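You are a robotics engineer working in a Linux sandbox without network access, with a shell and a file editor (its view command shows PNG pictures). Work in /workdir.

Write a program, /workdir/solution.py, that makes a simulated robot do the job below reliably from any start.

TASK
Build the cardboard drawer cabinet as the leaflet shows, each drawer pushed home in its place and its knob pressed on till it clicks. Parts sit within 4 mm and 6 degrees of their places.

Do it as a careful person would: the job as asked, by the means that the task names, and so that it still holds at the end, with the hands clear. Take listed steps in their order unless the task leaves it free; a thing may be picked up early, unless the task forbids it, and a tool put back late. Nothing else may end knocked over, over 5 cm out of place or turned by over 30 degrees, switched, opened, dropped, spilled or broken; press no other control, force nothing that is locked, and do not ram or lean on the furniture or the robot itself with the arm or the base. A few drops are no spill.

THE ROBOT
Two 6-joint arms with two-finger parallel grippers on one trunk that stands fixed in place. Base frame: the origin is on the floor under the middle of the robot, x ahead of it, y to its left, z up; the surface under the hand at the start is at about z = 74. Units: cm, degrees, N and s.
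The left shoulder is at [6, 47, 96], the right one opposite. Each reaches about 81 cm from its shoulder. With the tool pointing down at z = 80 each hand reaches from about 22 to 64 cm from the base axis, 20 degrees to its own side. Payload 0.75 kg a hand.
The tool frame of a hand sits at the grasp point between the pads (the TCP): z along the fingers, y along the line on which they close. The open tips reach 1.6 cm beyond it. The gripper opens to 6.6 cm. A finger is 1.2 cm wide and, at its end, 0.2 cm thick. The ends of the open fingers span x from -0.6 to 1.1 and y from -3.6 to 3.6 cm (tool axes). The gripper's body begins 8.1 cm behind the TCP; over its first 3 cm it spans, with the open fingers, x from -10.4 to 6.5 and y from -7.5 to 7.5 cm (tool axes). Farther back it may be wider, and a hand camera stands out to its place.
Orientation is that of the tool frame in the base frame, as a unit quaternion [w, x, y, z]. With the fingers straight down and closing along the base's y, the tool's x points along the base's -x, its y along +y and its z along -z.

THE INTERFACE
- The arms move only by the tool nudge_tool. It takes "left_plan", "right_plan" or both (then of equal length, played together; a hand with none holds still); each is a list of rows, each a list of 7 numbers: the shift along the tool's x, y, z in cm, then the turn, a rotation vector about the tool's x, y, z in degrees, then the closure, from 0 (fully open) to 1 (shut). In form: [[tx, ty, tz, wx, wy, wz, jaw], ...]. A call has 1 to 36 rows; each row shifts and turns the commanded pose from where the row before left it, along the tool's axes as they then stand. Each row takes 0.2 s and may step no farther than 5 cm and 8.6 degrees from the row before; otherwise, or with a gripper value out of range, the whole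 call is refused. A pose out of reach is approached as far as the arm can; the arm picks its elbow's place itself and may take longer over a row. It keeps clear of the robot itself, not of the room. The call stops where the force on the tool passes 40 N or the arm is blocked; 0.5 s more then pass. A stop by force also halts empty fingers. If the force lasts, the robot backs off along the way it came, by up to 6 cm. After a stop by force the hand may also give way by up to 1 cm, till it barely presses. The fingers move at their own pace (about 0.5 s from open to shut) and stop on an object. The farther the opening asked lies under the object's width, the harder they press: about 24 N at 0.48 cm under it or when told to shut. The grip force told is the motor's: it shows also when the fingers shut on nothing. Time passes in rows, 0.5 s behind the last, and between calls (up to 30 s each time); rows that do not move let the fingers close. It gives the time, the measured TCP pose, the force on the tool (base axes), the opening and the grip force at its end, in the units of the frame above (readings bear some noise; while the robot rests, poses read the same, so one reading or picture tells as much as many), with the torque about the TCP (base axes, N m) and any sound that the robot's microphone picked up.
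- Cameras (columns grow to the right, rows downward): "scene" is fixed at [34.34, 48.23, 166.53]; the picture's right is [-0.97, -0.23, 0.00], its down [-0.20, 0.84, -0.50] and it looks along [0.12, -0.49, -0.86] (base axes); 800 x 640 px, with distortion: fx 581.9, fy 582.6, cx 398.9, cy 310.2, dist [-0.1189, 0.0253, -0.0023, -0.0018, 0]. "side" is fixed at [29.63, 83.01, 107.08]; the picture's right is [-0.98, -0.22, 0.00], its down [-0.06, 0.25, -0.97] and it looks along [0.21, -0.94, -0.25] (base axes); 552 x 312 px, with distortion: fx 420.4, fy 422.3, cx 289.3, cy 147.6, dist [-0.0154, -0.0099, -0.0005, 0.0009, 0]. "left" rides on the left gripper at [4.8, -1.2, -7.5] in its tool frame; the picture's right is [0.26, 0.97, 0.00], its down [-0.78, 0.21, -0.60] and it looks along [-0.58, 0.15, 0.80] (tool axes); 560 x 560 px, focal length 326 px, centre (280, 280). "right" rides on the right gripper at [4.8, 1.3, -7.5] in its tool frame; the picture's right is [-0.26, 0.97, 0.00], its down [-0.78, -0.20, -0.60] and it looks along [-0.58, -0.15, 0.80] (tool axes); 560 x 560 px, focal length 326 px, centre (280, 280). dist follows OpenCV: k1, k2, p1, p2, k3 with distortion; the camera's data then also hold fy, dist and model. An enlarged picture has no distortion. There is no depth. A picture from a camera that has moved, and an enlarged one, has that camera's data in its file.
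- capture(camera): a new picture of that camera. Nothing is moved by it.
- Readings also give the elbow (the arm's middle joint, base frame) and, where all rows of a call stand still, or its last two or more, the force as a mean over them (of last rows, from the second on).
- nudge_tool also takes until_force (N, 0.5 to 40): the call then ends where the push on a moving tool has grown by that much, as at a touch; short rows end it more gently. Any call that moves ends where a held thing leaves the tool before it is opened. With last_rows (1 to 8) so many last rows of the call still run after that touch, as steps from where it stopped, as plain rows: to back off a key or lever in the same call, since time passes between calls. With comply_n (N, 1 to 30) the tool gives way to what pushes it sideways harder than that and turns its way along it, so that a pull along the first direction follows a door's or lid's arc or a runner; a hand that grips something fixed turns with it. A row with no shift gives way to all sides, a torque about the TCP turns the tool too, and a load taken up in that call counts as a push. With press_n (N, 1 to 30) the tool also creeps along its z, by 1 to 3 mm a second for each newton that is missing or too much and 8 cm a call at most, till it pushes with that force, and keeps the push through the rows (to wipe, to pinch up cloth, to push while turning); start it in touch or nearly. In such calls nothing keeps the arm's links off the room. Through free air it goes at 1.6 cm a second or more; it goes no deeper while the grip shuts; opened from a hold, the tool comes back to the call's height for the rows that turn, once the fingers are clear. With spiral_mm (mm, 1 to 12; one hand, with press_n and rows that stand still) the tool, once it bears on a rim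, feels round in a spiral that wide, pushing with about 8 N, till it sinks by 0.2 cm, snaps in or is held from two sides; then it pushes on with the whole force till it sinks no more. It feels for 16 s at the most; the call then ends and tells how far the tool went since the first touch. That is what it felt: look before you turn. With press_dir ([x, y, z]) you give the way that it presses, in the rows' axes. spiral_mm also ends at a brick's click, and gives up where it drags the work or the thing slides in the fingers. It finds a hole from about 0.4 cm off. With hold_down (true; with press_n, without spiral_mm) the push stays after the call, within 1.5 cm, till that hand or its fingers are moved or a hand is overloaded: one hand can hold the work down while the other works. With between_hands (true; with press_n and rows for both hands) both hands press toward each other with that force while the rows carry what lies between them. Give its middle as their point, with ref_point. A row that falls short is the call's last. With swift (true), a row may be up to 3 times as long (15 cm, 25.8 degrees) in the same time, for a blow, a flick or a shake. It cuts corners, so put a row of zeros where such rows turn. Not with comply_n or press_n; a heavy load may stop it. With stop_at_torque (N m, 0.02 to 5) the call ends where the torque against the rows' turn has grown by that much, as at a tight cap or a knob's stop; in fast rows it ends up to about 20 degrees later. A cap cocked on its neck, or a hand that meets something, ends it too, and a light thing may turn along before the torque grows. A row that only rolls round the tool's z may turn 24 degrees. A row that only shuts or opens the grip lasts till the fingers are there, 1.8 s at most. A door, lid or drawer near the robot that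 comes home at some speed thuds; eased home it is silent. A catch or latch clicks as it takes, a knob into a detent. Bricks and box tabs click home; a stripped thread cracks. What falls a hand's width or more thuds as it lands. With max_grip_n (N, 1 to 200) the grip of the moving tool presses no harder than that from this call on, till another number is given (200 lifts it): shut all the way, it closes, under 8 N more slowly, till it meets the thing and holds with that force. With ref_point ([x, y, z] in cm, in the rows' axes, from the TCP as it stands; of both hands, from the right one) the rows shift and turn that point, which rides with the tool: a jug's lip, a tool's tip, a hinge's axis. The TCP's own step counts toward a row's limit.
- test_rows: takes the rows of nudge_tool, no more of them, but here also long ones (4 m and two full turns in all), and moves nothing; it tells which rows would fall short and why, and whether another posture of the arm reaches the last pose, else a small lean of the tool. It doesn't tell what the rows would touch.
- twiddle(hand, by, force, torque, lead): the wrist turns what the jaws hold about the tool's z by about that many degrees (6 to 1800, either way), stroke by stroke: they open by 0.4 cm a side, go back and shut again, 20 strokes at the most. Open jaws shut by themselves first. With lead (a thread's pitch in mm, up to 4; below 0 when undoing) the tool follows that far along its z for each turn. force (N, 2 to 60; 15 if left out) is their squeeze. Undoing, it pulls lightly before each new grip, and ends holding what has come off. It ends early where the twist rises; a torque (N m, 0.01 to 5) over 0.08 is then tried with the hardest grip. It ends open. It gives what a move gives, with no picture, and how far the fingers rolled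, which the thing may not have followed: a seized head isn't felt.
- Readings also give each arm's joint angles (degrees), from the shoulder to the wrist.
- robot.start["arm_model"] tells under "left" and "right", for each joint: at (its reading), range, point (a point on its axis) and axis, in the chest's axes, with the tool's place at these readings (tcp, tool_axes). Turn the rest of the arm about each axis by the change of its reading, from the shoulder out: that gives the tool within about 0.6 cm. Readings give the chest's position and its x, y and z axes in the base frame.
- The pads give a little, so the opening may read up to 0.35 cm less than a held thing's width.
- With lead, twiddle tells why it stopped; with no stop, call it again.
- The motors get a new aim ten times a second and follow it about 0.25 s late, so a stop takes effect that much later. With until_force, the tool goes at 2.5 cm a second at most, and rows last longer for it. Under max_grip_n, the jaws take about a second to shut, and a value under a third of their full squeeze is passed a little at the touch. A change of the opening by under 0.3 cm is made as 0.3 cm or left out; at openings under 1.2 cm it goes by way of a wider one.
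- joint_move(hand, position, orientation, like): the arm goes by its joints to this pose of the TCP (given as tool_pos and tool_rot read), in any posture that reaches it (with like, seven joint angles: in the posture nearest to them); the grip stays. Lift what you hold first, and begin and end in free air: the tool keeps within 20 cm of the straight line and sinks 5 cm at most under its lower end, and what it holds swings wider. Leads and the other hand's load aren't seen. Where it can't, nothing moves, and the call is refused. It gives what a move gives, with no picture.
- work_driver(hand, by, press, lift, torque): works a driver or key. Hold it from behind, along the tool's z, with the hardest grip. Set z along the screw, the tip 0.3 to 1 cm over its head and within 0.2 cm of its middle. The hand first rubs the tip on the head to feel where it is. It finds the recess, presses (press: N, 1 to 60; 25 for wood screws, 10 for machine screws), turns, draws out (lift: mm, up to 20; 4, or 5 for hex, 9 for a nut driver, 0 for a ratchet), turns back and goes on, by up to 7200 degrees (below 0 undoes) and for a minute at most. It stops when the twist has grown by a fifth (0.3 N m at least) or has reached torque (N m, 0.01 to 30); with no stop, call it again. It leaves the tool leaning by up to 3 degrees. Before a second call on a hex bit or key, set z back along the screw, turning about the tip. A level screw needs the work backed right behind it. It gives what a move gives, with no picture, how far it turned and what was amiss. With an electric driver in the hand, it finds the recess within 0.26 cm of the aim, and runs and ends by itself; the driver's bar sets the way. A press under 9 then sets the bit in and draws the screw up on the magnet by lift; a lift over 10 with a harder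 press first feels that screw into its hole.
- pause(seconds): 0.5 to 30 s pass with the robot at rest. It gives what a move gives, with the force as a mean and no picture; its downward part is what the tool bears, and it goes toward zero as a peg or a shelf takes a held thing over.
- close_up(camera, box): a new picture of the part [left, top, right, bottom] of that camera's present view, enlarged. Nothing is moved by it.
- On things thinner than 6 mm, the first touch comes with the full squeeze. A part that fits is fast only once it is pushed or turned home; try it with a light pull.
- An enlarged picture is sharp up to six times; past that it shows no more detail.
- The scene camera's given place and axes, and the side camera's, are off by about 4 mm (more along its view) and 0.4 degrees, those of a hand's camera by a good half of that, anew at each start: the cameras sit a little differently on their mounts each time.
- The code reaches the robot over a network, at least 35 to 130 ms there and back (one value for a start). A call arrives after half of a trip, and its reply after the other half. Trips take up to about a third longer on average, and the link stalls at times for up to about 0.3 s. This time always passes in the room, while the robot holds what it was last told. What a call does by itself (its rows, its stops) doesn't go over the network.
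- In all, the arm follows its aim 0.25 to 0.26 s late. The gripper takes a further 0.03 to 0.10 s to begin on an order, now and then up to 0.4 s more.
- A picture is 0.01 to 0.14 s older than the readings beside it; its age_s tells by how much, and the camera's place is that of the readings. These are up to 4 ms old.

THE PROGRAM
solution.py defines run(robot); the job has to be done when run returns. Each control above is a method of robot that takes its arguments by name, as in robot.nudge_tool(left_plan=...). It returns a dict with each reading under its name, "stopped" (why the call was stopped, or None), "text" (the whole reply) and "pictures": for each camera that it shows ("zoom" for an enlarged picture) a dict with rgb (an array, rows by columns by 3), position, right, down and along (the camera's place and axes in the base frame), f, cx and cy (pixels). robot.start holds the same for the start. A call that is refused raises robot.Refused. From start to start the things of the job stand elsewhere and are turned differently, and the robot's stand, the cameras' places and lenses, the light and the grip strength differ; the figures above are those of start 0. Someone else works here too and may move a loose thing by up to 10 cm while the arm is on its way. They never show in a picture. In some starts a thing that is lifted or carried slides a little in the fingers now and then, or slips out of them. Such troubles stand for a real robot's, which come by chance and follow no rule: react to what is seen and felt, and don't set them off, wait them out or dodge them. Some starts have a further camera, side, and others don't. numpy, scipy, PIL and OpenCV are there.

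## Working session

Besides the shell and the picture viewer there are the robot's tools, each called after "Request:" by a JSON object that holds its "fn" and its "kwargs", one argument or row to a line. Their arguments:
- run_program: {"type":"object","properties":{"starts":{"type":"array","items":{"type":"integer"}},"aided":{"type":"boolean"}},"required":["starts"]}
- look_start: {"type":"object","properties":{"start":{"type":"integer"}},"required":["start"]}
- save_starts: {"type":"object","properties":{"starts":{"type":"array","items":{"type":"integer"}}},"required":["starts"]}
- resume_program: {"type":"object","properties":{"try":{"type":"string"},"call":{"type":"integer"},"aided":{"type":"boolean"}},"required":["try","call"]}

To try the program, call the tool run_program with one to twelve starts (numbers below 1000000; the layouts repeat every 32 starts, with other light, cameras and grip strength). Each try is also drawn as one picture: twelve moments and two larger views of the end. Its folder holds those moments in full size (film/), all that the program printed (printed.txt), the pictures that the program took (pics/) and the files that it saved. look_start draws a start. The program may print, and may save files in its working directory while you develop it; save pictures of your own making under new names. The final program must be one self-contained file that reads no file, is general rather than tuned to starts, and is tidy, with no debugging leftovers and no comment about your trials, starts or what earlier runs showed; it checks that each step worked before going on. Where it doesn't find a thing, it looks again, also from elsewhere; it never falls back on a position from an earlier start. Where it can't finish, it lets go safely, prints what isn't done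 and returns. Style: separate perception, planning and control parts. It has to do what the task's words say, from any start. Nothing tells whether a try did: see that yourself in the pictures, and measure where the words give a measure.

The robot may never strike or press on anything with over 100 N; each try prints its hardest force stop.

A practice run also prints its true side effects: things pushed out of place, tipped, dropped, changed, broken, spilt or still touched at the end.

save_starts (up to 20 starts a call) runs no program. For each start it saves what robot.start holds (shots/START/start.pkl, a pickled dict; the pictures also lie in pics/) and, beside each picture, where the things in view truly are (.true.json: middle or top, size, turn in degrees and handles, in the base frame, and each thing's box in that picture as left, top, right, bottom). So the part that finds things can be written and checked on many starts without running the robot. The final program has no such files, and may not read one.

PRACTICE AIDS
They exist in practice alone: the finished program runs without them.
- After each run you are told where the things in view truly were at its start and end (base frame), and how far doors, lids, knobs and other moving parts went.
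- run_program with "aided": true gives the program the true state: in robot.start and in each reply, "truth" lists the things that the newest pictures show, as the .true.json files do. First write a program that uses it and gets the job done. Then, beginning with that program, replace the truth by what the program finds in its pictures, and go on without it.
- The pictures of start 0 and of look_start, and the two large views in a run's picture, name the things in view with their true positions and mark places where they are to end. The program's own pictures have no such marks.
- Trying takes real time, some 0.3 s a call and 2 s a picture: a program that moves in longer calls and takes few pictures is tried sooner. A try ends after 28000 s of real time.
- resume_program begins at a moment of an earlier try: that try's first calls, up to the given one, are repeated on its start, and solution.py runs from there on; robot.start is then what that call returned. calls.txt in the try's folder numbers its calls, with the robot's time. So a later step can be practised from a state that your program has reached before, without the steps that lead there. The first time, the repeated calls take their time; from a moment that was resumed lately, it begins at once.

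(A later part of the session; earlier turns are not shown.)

Request:
{"fn": "run_program", "kwargs": {
  "starts": [0,1,6,7,12,26,35,46],
  "aided": true
}}

```text
start 0: the program ran to its end; ended at 1 s after 11 calls; force stops 0; side effects: none; picture: runs/005_start0/film.png
truly, at the start (base frame, cm): cabinet plinth middle [54.2, -1.8, 75.7], turned 26.0 degrees; cabinet wall middle [53.8, 36.9, 77.4], turned -90.0 degrees; cabinet wall middle [53.8, 33.0, 77.4], turned -90.0 degrees; cabinet wall middle [53.8, 29.1, 77.4], turned -90.0 degrees; cabinet wall middle [53.8, 25.2, 77.4], turned -90.0 degrees; cabinet wall middle [53.8, 21.3, 77.4], turned -90.0 degrees; cabinet wall middle [53.8, 17.4, 77.4], turned -90.0 degrees; cabinet wall middle [53.8, 13.5, 77.4], turned -90.0 degrees; cabinet back middle [63.8, 25.2, 80.5], turned -90.0 degrees; cabinet deck middle [64.1, -28.7, 75.8], turned 102.0 degrees; cabinet roof middle [40.7, 25.2, 76.3], turned -90.0 degrees; wide blue drawer middle [50.9, -39.8, 79.1], turned -88.0 degrees; wide green drawer middle [50.4, -27.8, 79.1], turned -88.0 degrees; narrow red drawer middle [42.6, -34.1, 79.1], turned -88.0 degrees; narrow yellow drawer middle [45.7, -50.2, 78.8], turned -170.0 degrees; narrow white drawer middle [42.3, -23.3, 79.1], turned -127.0 degrees
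truly, at the end (base frame, cm): cabinet plinth middle [54.2, -1.8, 75.7], turned 26.0 degrees; cabinet wall middle [53.8, 36.9, 77.4], turned -90.0 degrees; cabinet wall middle [53.8, 33.0, 77.4], turned -90.0 degrees; cabinet wall middle [53.8, 29.1, 77.4], turned -90.0 degrees; cabinet wall middle [53.8, 25.2, 77.4], turned -90.0 degrees; cabinet wall middle [53.8, 21.3, 77.4], turned -90.0 degrees; cabinet wall middle [53.8, 17.4, 77.4], turned -90.0 degrees; cabinet wall middle [53.8, 13.5, 77.4], turned -90.0 degrees; cabinet back middle [63.8, 25.2, 80.5], turned -90.0 degrees; cabinet deck middle [64.1, -28.7, 75.8], turned 102.0 degrees; cabinet roof middle [40.7, 25.2, 76.3], turned -90.0 degrees; wide blue drawer middle [50.9, -39.8, 79.1], turned -88.0 degrees; wide green drawer middle [50.4, -27.8, 79.1], turned -88.0 degrees; narrow red drawer middle [42.6, -34.1, 79.1], turned -88.0 degrees; narrow yellow drawer middle [45.7, -50.2, 78.8], turned -170.0 degrees; narrow white drawer middle [42.3, -23.3, 79.1], turned -127.0 degrees
begin 1798249602.106292 ['scene', 'right', 'left', 'side']
end 1798249612.6450777

start 1: the program ran to its end; ended at 1 s after 11 calls; force stops 0; side effects: none; picture: runs/005_start1/film.png
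truly, at the start (base frame, cm): cabinet plinth middle [55.0, -10.6, 75.7], turned 85.0 degrees; cabinet wall middle [50.3, 30.8, 77.4], turned -93.0 degrees; cabinet wall middle [50.1, 26.9, 77.4], turned -93.0 degrees; cabinet wall middle [49.9, 23.0, 77.4], turned -93.0 degrees; cabinet wall middle [49.7, 19.1, 77.4], turned -93.0 degrees; cabinet wall middle [49.5, 15.2, 77.4], turned -93.0 degrees; cabinet wall middle [49.3, 11.3, 77.4], turned -93.0 degrees; cabinet wall middle [49.0, 7.4, 77.4], turned -93.0 degrees; cabinet back middle [59.6, 18.5, 80.5], turned -93.0 degrees; cabinet deck middle [56.1, -41.4, 75.8], turned -93.0 degrees; cabinet roof middle [36.5, 19.8, 76.3], turned -93.0 degrees; wide blue drawer middle [45.7, -46.9, 79.1], turned -93.0 degrees; wide green drawer middle [46.4, -34.9, 79.1], turned -93.0 degrees; narrow red drawer middle [38.1, -40.5, 79.1], turned -93.0 degrees; narrow yellow drawer middle [37.6, -49.7, 79.1], turned -93.0 degrees; narrow white drawer middle [33.2, -25.6, 79.1], turned -131.0 degrees
truly, at the end (base frame, cm): cabinet plinth middle [55.0, -10.6, 75.7], turned 85.0 degrees; cabinet wall middle [50.3, 30.8, 77.4], turned -93.0 degrees; cabinet wall middle [50.1, 26.9, 77.4], turned -93.0 degrees; cabinet wall middle [49.9, 23.0, 77.4], turned -93.0 degrees; cabinet wall middle [49.7, 19.1, 77.4], turned -93.0 degrees; cabinet wall middle [49.5, 15.2, 77.4], turned -93.0 degrees; cabinet wall middle [49.3, 11.3, 77.4], turned -93.0 degrees; cabinet wall middle [49.0, 7.4, 77.4], turned -93.0 degrees; cabinet back middle [59.6, 18.5, 80.5], turned -93.0 degrees; cabinet deck middle [56.1, -41.4, 75.8], turned -93.0 degrees; cabinet roof middle [36.5, 19.8, 76.3], turned -93.0 degrees; wide blue drawer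 middle [45.7, -46.9, 79.1], turned -93.0 degrees; wide green drawer middle [46.4, -34.9, 79.1], turned -93.0 degrees; narrow red drawer middle [38.1, -40.5, 79.1], turned -93.0 degrees; narrow yellow drawer middle [37.6, -49.7, 79.1], turned -93.0 degrees; narrow white drawer middle [33.2, -25.6, 79.1], turned -131.0 degrees
begin 1798249610.41346 ['scene', 'right', 'left', 'side']
end 1798249621.032188

start 6: the program ran to its end; ended at 2 s after 11 calls; force stops 0; side effects: none; picture: runs/005_start6/film.png
truly, at the start (base frame, cm): cabinet plinth middle [59.8, -3.3, 75.7], turned -93.0 degrees; cabinet wall middle [53.2, 35.8, 77.4], turned -89.0 degrees; cabinet wall middle [53.3, 31.9, 77.4], turned -89.0 degrees; cabinet wall middle [53.4, 28.0, 77.4], turned -89.0 degrees; cabinet wall middle [53.4, 24.1, 77.4], turned -89.0 degrees; cabinet wall middle [53.5, 20.2, 77.4], turned -89.0 degrees; cabinet wall middle [53.6, 16.3, 77.4], turned -89.0 degrees; cabinet wall middle [53.7, 12.4, 77.4], turned -89.0 degrees; cabinet back middle [63.4, 24.3, 80.5], turned -89.0 degrees; cabinet deck middle [61.8, -41.3, 75.8], turned 87.0 degrees; cabinet roof middle [40.3, 23.9, 76.3], turned -89.0 degrees; wide blue drawer middle [48.9, -42.5, 79.1], turned -89.0 degrees; wide green drawer middle [48.6, -30.5, 79.1], turned -89.0 degrees; narrow red drawer middle [40.8, -36.6, 79.1], turned -89.0 degrees; narrow yellow drawer middle [40.9, -45.8, 79.1], turned -89.0 degrees; narrow white drawer middle [40.6, -27.4, 79.1], turned -89.0 degrees
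truly, at the end (base frame, cm): cabinet plinth middle [59.8, -3.3, 75.7], turned -93.0 degrees; cabinet wall middle [53.2, 35.8, 77.4], turned -89.0 degrees; cabinet wall middle [53.3, 31.9, 77.4], turned -89.0 degrees; cabinet wall middle [53.4, 28.0, 77.4], turned -89.0 degrees; cabinet wall middle [53.4, 24.1, 77.4], turned -89.0 degrees; cabinet wall middle [53.5, 20.2, 77.4], turned -89.0 degrees; cabinet wall middle [53.6, 16.3, 77.4], turned -89.0 degrees; cabinet wall middle [53.7, 12.4, 77.4], turned -89.0 degrees; cabinet back middle [63.4, 24.3, 80.5], turned -89.0 degrees; cabinet deck middle [61.8, -41.3, 75.8], turned 87.0 degrees; cabinet roof middle [40.3, 23.9, 76.3], turned -89.0 degrees; wide blue drawer middle [48.9, -42.5, 79.1], turned -89.0 degrees; wide green drawer middle [48.6, -30.5, 79.1], turned -89.0 degrees; narrow red drawer middle [40.8, -36.6, 79.1], turned -89.0 degrees; narrow yellow drawer middle [40.9, -45.8, 79.1], turned -89.0 degrees; narrow white drawer middle [40.6, -27.4, 79.1], turned -89.0 degrees
begin 1798249578.475783 ['scene', 'right', 'left', 'side']
end 1798249593.14328

start 7: the program ran to its end; ended at 1 s after 11 calls; force stops 0; side effects: none; picture: runs/005_start7/film.png
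truly, at the start (base frame, cm): cabinet plinth middle [50.3, -9.9, 75.7], turned -29.0 degrees; cabinet wall middle [48.3, 30.5, 77.4], turned -89.0 degrees; cabinet wall middle [48.3, 26.6, 77.4], turned -89.0 degrees; cabinet wall middle [48.4, 22.7, 77.4], turned -89.0 degrees; cabinet wall middle [48.5, 18.8, 77.4], turned -89.0 degrees; cabinet wall middle [48.5, 14.9, 77.4], turned -89.0 degrees; cabinet wall middle [48.6, 11.0, 77.4], turned -89.0 degrees; cabinet wall middle [48.7, 7.1, 77.4], turned -89.0 degrees; cabinet back middle [58.5, 19.0, 80.5], turned -89.0 degrees; cabinet deck middle [55.8, -33.7, 75.8], turned 92.0 degrees; cabinet roof middle [35.3, 18.6, 76.3], turned -89.0 degrees; wide blue drawer middle [44.1, -45.0, 79.1], turned -91.0 degrees; wide green drawer middle [44.2, -33.0, 79.1], turned -91.0 degrees; narrow red drawer middle [36.1, -38.9, 79.1], turned -91.0 degrees; narrow yellow drawer middle [35.9, -52.9, 79.1], turned 137.0 degrees; narrow white drawer middle [36.3, -29.7, 79.1], turned -91.0 degrees
truly, at the end (base frame, cm): cabinet plinth middle [50.3, -9.9, 75.7], turned -29.0 degrees; cabinet wall middle [48.3, 30.5, 77.4], turned -89.0 degrees; cabinet wall middle [48.3, 26.6, 77.4], turned -89.0 degrees; cabinet wall middle [48.4, 22.7, 77.4], turned -89.0 degrees; cabinet wall middle [48.5, 18.8, 77.4], turned -89.0 degrees; cabinet wall middle [48.5, 14.9, 77.4], turned -89.0 degrees; cabinet wall middle [48.6, 11.0, 77.4], turned -89.0 degrees; cabinet wall middle [48.7, 7.1, 77.4], turned -89.0 degrees; cabinet back middle [58.5, 19.0, 80.5], turned -89.0 degrees; cabinet deck middle [55.8, -33.7, 75.8], turned 92.0 degrees; cabinet roof middle [35.3, 18.6, 76.3], turned -89.0 degrees; wide blue drawer middle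 [44.1, -45.0, 79.1], turned -91.0 degrees; wide green drawer middle [44.2, -33.0, 79.1], turned -91.0 degrees; narrow red drawer middle [36.1, -38.9, 79.1], turned -91.0 degrees; narrow yellow drawer middle [35.9, -52.9, 79.1], turned 137.0 degrees; narrow white drawer middle [36.3, -29.7, 79.1], turned -91.0 degrees
begin 1798249573.6720738 ['scene', 'right', 'left', 'side']
end 1798249587.6504724

start 12: the program ran to its end; ended at 2 s after 11 calls; force stops 0; side effects: none; picture: runs/005_start12/film.png
truly, at the start (base frame, cm): cabinet plinth middle [51.9, -4.7, 75.7], turned -139.0 degrees; cabinet wall middle [51.8, 35.8, 77.4], turned -87.0 degrees; cabinet wall middle [52.0, 31.9, 77.4], turned -87.0 degrees; cabinet wall middle [52.2, 28.0, 77.4], turned -87.0 degrees; cabinet wall middle [52.4, 24.2, 77.4], turned -87.0 degrees; cabinet wall middle [52.6, 20.3, 77.4], turned -87.0 degrees; cabinet wall middle [52.8, 16.4, 77.4], turned -87.0 degrees; cabinet wall middle [53.0, 12.5, 77.4], turned -87.0 degrees; cabinet back middle [62.4, 24.7, 80.5], turned -87.0 degrees; cabinet deck middle [65.5, -42.2, 75.8], turned -78.0 degrees; cabinet roof middle [39.3, 23.5, 76.3], turned -87.0 degrees; wide blue drawer middle [50.8, -40.8, 79.1], turned -90.0 degrees; wide green drawer middle [50.8, -28.8, 79.1], turned -90.0 degrees; narrow red drawer middle [42.8, -34.8, 79.1], turned -90.0 degrees; narrow yellow drawer middle [44.0, -55.9, 76.5], turned -89.0 degrees; narrow white drawer middle [42.8, -25.6, 79.1], turned -90.0 degrees
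truly, at the end (base frame, cm): cabinet plinth middle [51.9, -4.7, 75.7], turned -139.0 degrees; cabinet wall middle [51.8, 35.8, 77.4], turned -87.0 degrees; cabinet wall middle [52.0, 31.9, 77.4], turned -87.0 degrees; cabinet wall middle [52.2, 28.0, 77.4], turned -87.0 degrees; cabinet wall middle [52.4, 24.2, 77.4], turned -87.0 degrees; cabinet wall middle [52.6, 20.3, 77.4], turned -87.0 degrees; cabinet wall middle [52.8, 16.4, 77.4], turned -87.0 degrees; cabinet wall middle [53.0, 12.5, 77.4], turned -87.0 degrees; cabinet back middle [62.4, 24.7, 80.5], turned -87.0 degrees; cabinet deck middle [65.5, -42.2, 75.8], turned -78.0 degrees; cabinet roof middle [39.3, 23.5, 76.3], turned -87.0 degrees; wide blue drawer middle [50.8, -40.8, 79.1], turned -90.0 degrees; wide green drawer middle [50.8, -28.8, 79.1], turned -90.0 degrees; narrow red drawer middle [42.8, -34.8, 79.1], turned -90.0 degrees; narrow yellow drawer middle [44.0, -55.9, 76.5], turned -89.0 degrees; narrow white drawer middle [42.8, -25.6, 79.1], turned -90.0 degrees
begin 1798249579.1021702 ['scene', 'right', 'left', 'side']
end 1798249594.9266286

start 26: the program ran to its end; ended at 2 s after 11 calls; force stops 0; side effects: none; picture: runs/005_start26/film.png
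truly, at the start (base frame, cm): cabinet plinth middle [53.6, -12.4, 75.7], turned 1.0 degrees; cabinet wall middle [49.8, 32.0, 77.4], turned -92.0 degrees; cabinet wall middle [49.7, 28.1, 77.4], turned -92.0 degrees; cabinet wall middle [49.5, 24.2, 77.4], turned -92.0 degrees; cabinet wall middle [49.4, 20.4, 77.4], turned -92.0 degrees; cabinet wall middle [49.2, 16.5, 77.4], turned -92.0 degrees; cabinet wall middle [49.1, 12.6, 77.4], turned -92.0 degrees; cabinet wall middle [48.9, 8.7, 77.4], turned -92.0 degrees; cabinet back middle [59.4, 19.9, 80.5], turned -92.0 degrees; cabinet deck middle [59.2, -49.2, 75.8], turned 117.0 degrees; cabinet roof middle [36.2, 20.9, 76.3], turned -92.0 degrees; wide blue drawer middle [46.2, -47.6, 79.1], turned -86.0 degrees; wide green drawer middle [45.5, -35.6, 79.1], turned -86.0 degrees; narrow red drawer middle [37.9, -42.1, 79.1], turned -86.0 degrees; narrow yellow drawer middle [38.4, -51.3, 79.1], turned -86.0 degrees; narrow white drawer middle [36.9, -29.8, 79.1], turned -63.0 degrees
truly, at the end (base frame, cm): cabinet plinth middle [53.6, -12.4, 75.7], turned 1.0 degrees; cabinet wall middle [49.8, 32.0, 77.4], turned -92.0 degrees; cabinet wall middle [49.7, 28.1, 77.4], turned -92.0 degrees; cabinet wall middle [49.5, 24.2, 77.4], turned -92.0 degrees; cabinet wall middle [49.4, 20.4, 77.4], turned -92.0 degrees; cabinet wall middle [49.2, 16.5, 77.4], turned -92.0 degrees; cabinet wall middle [49.1, 12.6, 77.4], turned -92.0 degrees; cabinet wall middle [48.9, 8.7, 77.4], turned -92.0 degrees; cabinet back middle [59.4, 19.9, 80.5], turned -92.0 degrees; cabinet deck middle [59.2, -49.2, 75.8], turned 117.0 degrees; cabinet roof middle [36.2, 20.9, 76.3], turned -92.0 degrees; wide blue drawer middle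 [46.2, -47.6, 79.1], turned -86.0 degrees; wide green drawer middle [45.5, -35.6, 79.1], turned -86.0 degrees; narrow red drawer middle [37.9, -42.1, 79.1], turned -86.0 degrees; narrow yellow drawer middle [38.4, -51.3, 79.1], turned -86.0 degrees; narrow white drawer middle [36.9, -29.8, 79.1], turned -63.0 degrees
begin 1798249608.3466783 ['scene', 'right', 'left', 'side']
end 1798249619.738609

start 35: the program ran to its end; ended at 2 s after 11 calls; force stops 0; side effects: none; picture: runs/005_start35/film.png
truly, at the start (base frame, cm): cabinet plinth middle [47.0, -4.0, 75.7], turned 168.0 degrees; cabinet wall middle [47.1, 36.2, 77.4], turned -92.0 degrees; cabinet wall middle [47.0, 32.3, 77.4], turned -92.0 degrees; cabinet wall middle [46.8, 28.4, 77.4], turned -92.0 degrees; cabinet wall middle [46.6, 24.5, 77.4], turned -92.0 degrees; cabinet wall middle [46.5, 20.6, 77.4], turned -92.0 degrees; cabinet wall middle [46.3, 16.7, 77.4], turned -92.0 degrees; cabinet wall middle [46.1, 12.8, 77.4], turned -92.0 degrees; cabinet back middle [56.6, 24.0, 80.5], turned -92.0 degrees; cabinet deck middle [61.2, -34.6, 75.8], turned 167.0 degrees; cabinet roof middle [33.5, 25.0, 76.3], turned -92.0 degrees; wide blue drawer middle [45.8, -40.8, 79.1], turned -90.0 degrees; wide green drawer middle [45.8, -28.8, 79.1], turned -90.0 degrees; narrow red drawer middle [36.6, -30.6, 79.1], turned 12.0 degrees; narrow yellow drawer middle [37.8, -44.0, 79.1], turned -90.0 degrees; narrow white drawer middle [35.5, -14.0, 76.5], turned 104.0 degrees
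truly, at the end (base frame, cm): cabinet plinth middle [47.0, -4.0, 75.7], turned 168.0 degrees; cabinet wall middle [47.1, 36.2, 77.4], turned -92.0 degrees; cabinet wall middle [47.0, 32.3, 77.4], turned -92.0 degrees; cabinet wall middle [46.8, 28.4, 77.4], turned -92.0 degrees; cabinet wall middle [46.6, 24.5, 77.4], turned -92.0 degrees; cabinet wall middle [46.5, 20.6, 77.4], turned -92.0 degrees; cabinet wall middle [46.3, 16.7, 77.4], turned -92.0 degrees; cabinet wall middle [46.1, 12.8, 77.4], turned -92.0 degrees; cabinet back middle [56.6, 24.0, 80.5], turned -92.0 degrees; cabinet deck middle [61.2, -34.6, 75.8], turned 167.0 degrees; cabinet roof middle [33.5, 25.0, 76.3], turned -92.0 degrees; wide blue drawer middle [45.8, -40.8, 79.1], turned -90.0 degrees; wide green drawer middle [45.8, -28.8, 79.1], turned -90.0 degrees; narrow red drawer middle [36.6, -30.6, 79.1], turned 12.0 degrees; narrow yellow drawer middle [37.8, -44.0, 79.1], turned -90.0 degrees; narrow white drawer middle [35.5, -14.0, 76.5], turned 104.0 degrees
begin 1798249576.2062256 ['scene', 'right', 'left', 'side']
end 1798249590.8312812

start 46: the program ran to its end; ended at 1 s after 11 calls; force stops 0; side effects: none; picture: runs/005_start46/film.png
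truly, at the start (base frame, cm): cabinet plinth middle [50.6, -3.5, 75.7], turned -69.0 degrees; cabinet wall middle [48.3, 36.9, 77.4], turned -87.0 degrees; cabinet wall middle [48.5, 33.0, 77.4], turned -87.0 degrees; cabinet wall middle [48.7, 29.1, 77.4], turned -87.0 degrees; cabinet wall middle [48.8, 25.2, 77.4], turned -87.0 degrees; cabinet wall middle [49.0, 21.3, 77.4], turned -87.0 degrees; cabinet wall middle [49.2, 17.4, 77.4], turned -87.0 degrees; cabinet wall middle [49.4, 13.5, 77.4], turned -87.0 degrees; cabinet back middle [58.8, 25.7, 80.5], turned -87.0 degrees; cabinet deck middle [60.7, -35.9, 75.8], turned 175.0 degrees; cabinet roof middle [36.6, 26.5, 76.3], turned 92.0 degrees; wide blue drawer middle [44.5, -42.1, 79.1], turned -97.0 degrees; wide green drawer middle [46.0, -30.2, 79.1], turned -97.0 degrees; narrow red drawer middle [36.2, -17.5, 78.5], turned -28.0 degrees; narrow yellow drawer middle [35.7, -46.8, 79.1], turned -161.0 degrees; narrow white drawer middle [37.2, -36.3, 79.1], turned -61.0 degrees
truly, at the end (base frame, cm): cabinet plinth middle [50.6, -3.5, 75.7], turned -69.0 degrees; cabinet wall middle [48.3, 36.9, 77.4], turned -87.0 degrees; cabinet wall middle [48.5, 33.0, 77.4], turned -87.0 degrees; cabinet wall middle [48.7, 29.1, 77.4], turned -87.0 degrees; cabinet wall middle [48.8, 25.2, 77.4], turned -87.0 degrees; cabinet wall middle [49.0, 21.3, 77.4], turned -87.0 degrees; cabinet wall middle [49.2, 17.4, 77.4], turned -87.0 degrees; cabinet wall middle [49.4, 13.5, 77.4], turned -87.0 degrees; cabinet back middle [58.8, 25.7, 80.5], turned -87.0 degrees; cabinet deck middle [60.7, -35.9, 75.8], turned 175.0 degrees; cabinet roof middle [36.6, 26.5, 76.3], turned 92.0 degrees; wide blue drawer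 middle [44.5, -42.1, 79.1], turned -97.0 degrees; wide green drawer middle [46.0, -30.2, 79.1], turned -97.0 degrees; narrow red drawer middle [36.2, -17.5, 78.5], turned -28.0 degrees; narrow yellow drawer middle [35.7, -46.8, 79.1], turned -161.0 degrees; narrow white drawer middle [37.2, -36.3, 79.1], turned -61.0 degrees
begin 1798249607.4339433 ['scene', 'right', 'left', 'side']
end 1798249618.2665322
```

```bash
cd /workdir; for d in $(ls -d runs/* | tail -8); do echo $d; cat $d/printed.txt; done
```

```text
runs/005_start0
begin 1798249602.106292 ['scene', 'right', 'left', 'side']
end 1798249612.6450777
runs/005_start1
begin 1798249610.41346 ['scene', 'right', 'left', 'side']
end 1798249621.032188
runs/005_start12
begin 1798249579.1021702 ['scene', 'right', 'left', 'side']
end 1798249594.9266286
runs/005_start26
begin 1798249608.3466783 ['scene', 'right', 'left', 'side']
end 1798249619.738609
runs/005_start35
begin 1798249576.2062256 ['scene', 'right', 'left', 'side']
end 1798249590.8312812
runs/005_start46
begin 1798249607.4339433 ['scene', 'right', 'left', 'side']
end 1798249618.2665322
runs/005_start6
begin 1798249578.475783 ['scene', 'right', 'left', 'side']
end 1798249593.14328
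runs/005_start7
begin 1798249573.6720738 ['scene', 'right', 'left', 'side']
end 1798249587.6504724
```

```bash
cd /workdir; cat > mont.py <<'EOF'
import sys,cv2,numpy as np
def mont(files,out,cols=2,w=None,label=True):
    ims=[cv2.imread(f) if isinstance(f,str) else f for f in files]
    w=w or ims[0].shape[1]
    ims=[cv2.resize(i,(w,int(i.shape[0]*w/i.shape[1])),interpolation=cv2.INTER_AREA if i.shape[1]>w else cv2.INTER_CUBIC) for i in ims]
    h=max(i.shape[0] for i in ims)
    rows=-(-len(ims)//cols)
    M=np.zeros((rows*h,cols*w,3),np.uint8)
    for k,i in enumerate(ims):
        if label and isinstance(files[k],str): cv2.putText(i,'/'.join(files[k].split('/')[-2:])[-34:],(3,14),0,0.45,(0,255,255),1)
        M[k//cols*h:k//cols*h+i.shape[0],k%cols*w:k%cols*w+w]=i
    cv2.imwrite(out,M)
if __name__=='__main__':
    mont(sys.argv[4:],sys.argv[1],int(sys.argv[2]),int(sys.argv[3]) or None)
EOF
python3 mont.py v/a.png 2 800 runs/005_start{1,6,7,26}/scene_plinth.png
python3 mont.py v/b.png 2 800 runs/005_start{0,1,6,12,26,35}/side_plinth.png
python3 mont.py v/c.png 4 480 runs/005_start{0,1,6,7,12,26,35,46}/leaf.png
```

```text
(no output)
```

View /workdir/v/a.png

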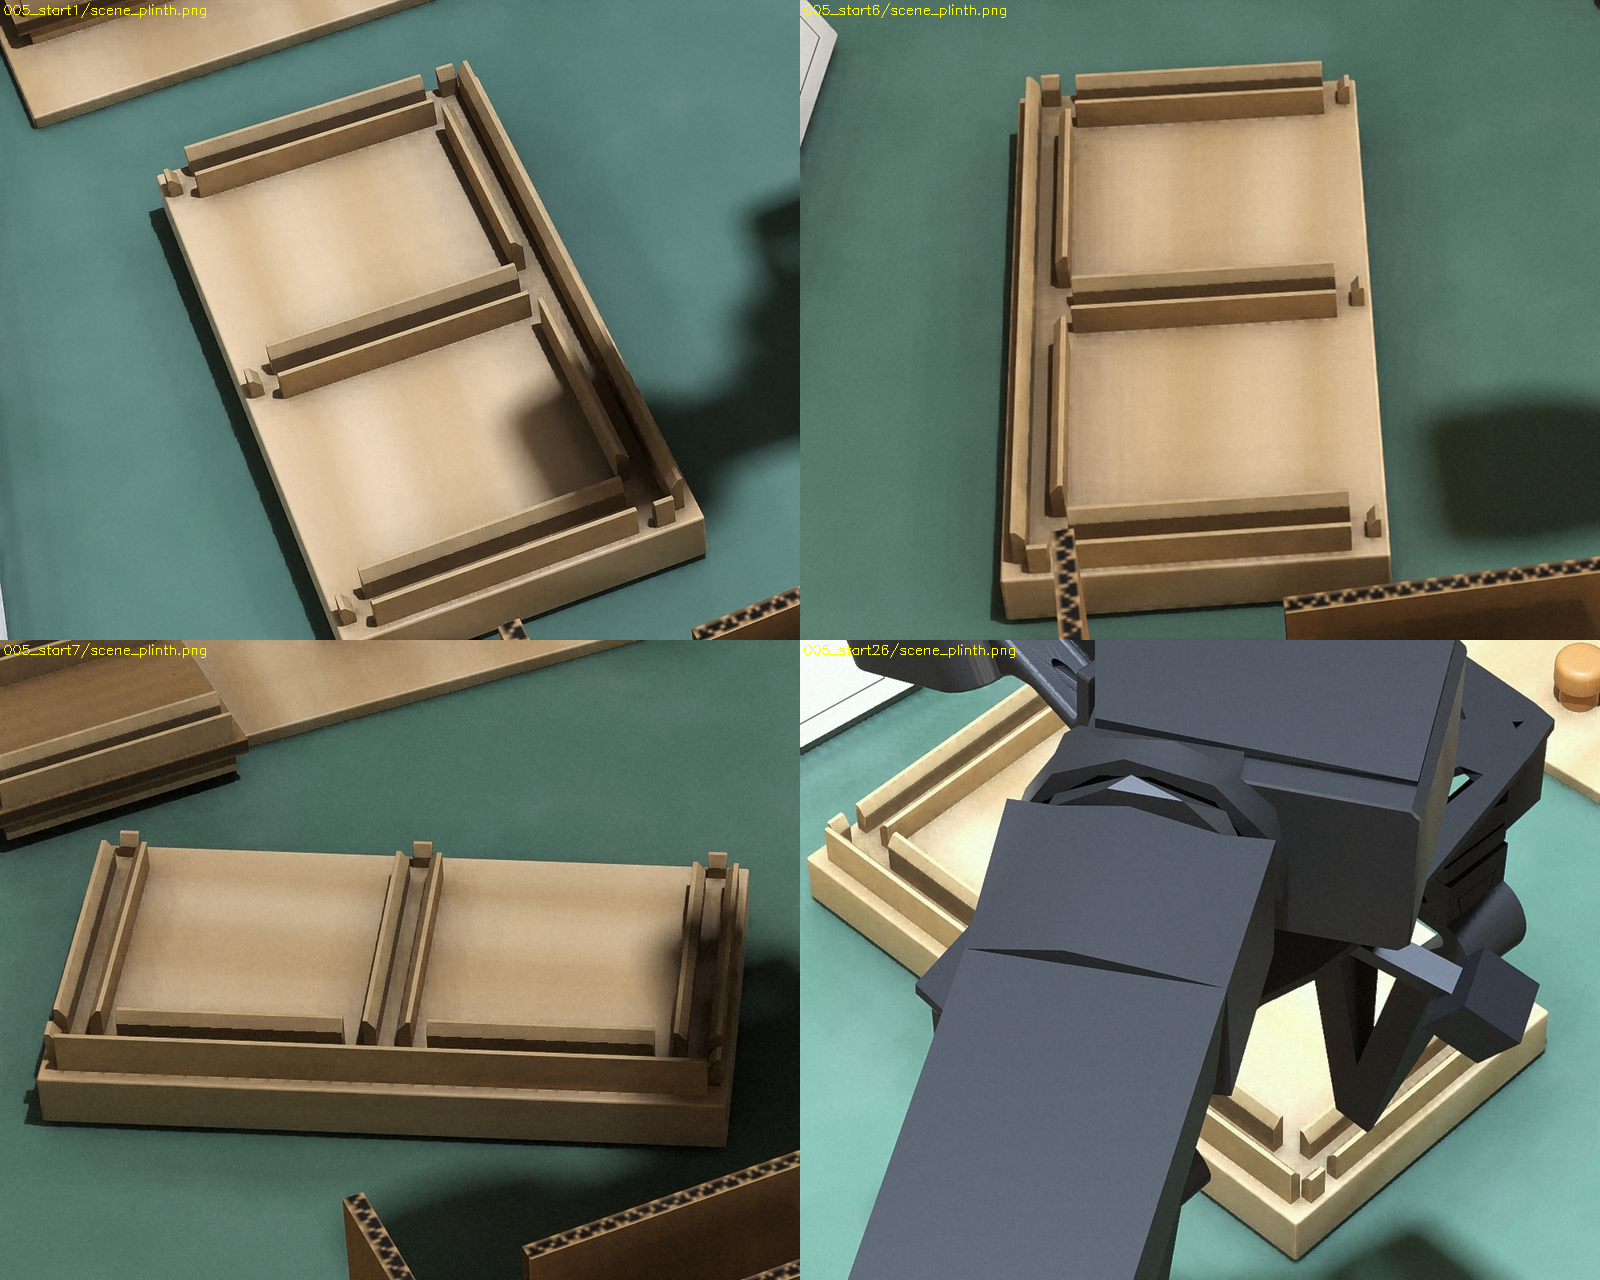

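View /workdir/v/b.png

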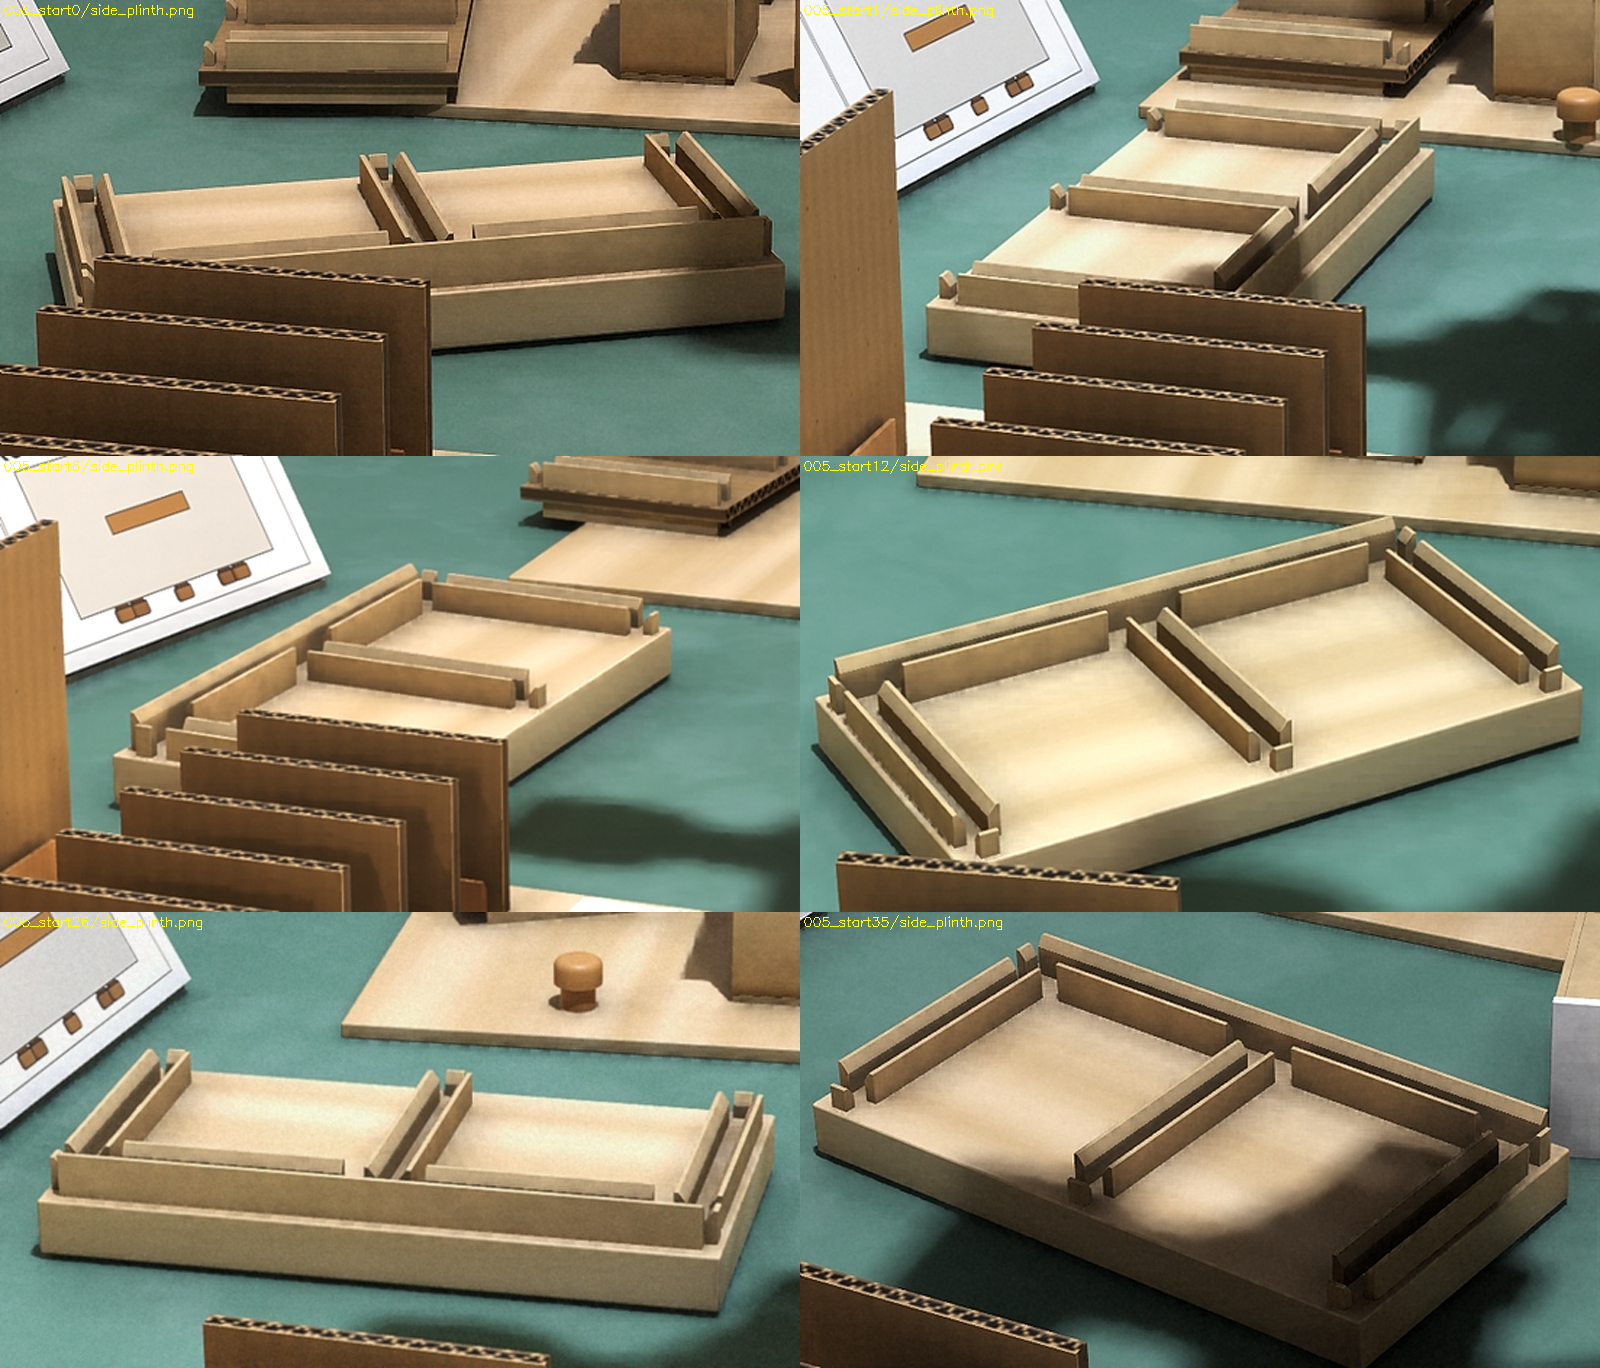

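View /workdir/v/c.png

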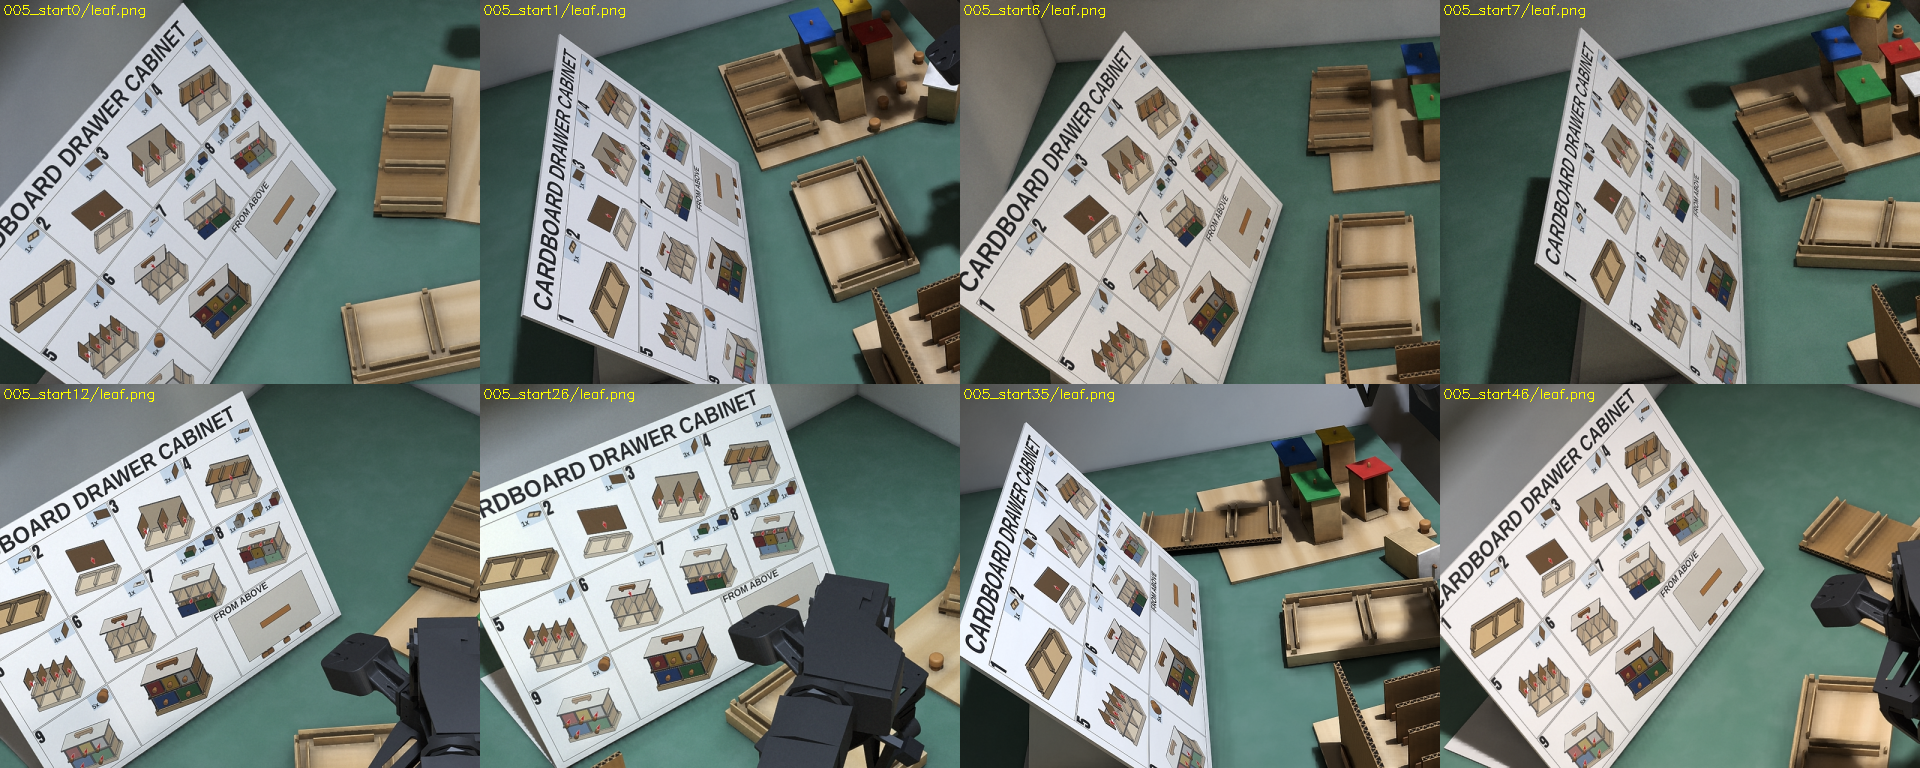

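```bash
cd /workdir; python3 mont.py v/a.png 2 800 runs/005_start{1,7,35}/scene_deck.png runs/005_start26/side_deck.png
python3 mont.py v/b.png 2 800 runs/005_start{1,7,35,46}/scene_drawers.png
python3 mont.py v/c.png 2 800 runs/005_start{6,7}/scene_walls.png runs/005_start{0,12}/side_roof.png
```

```text
(no output)
```

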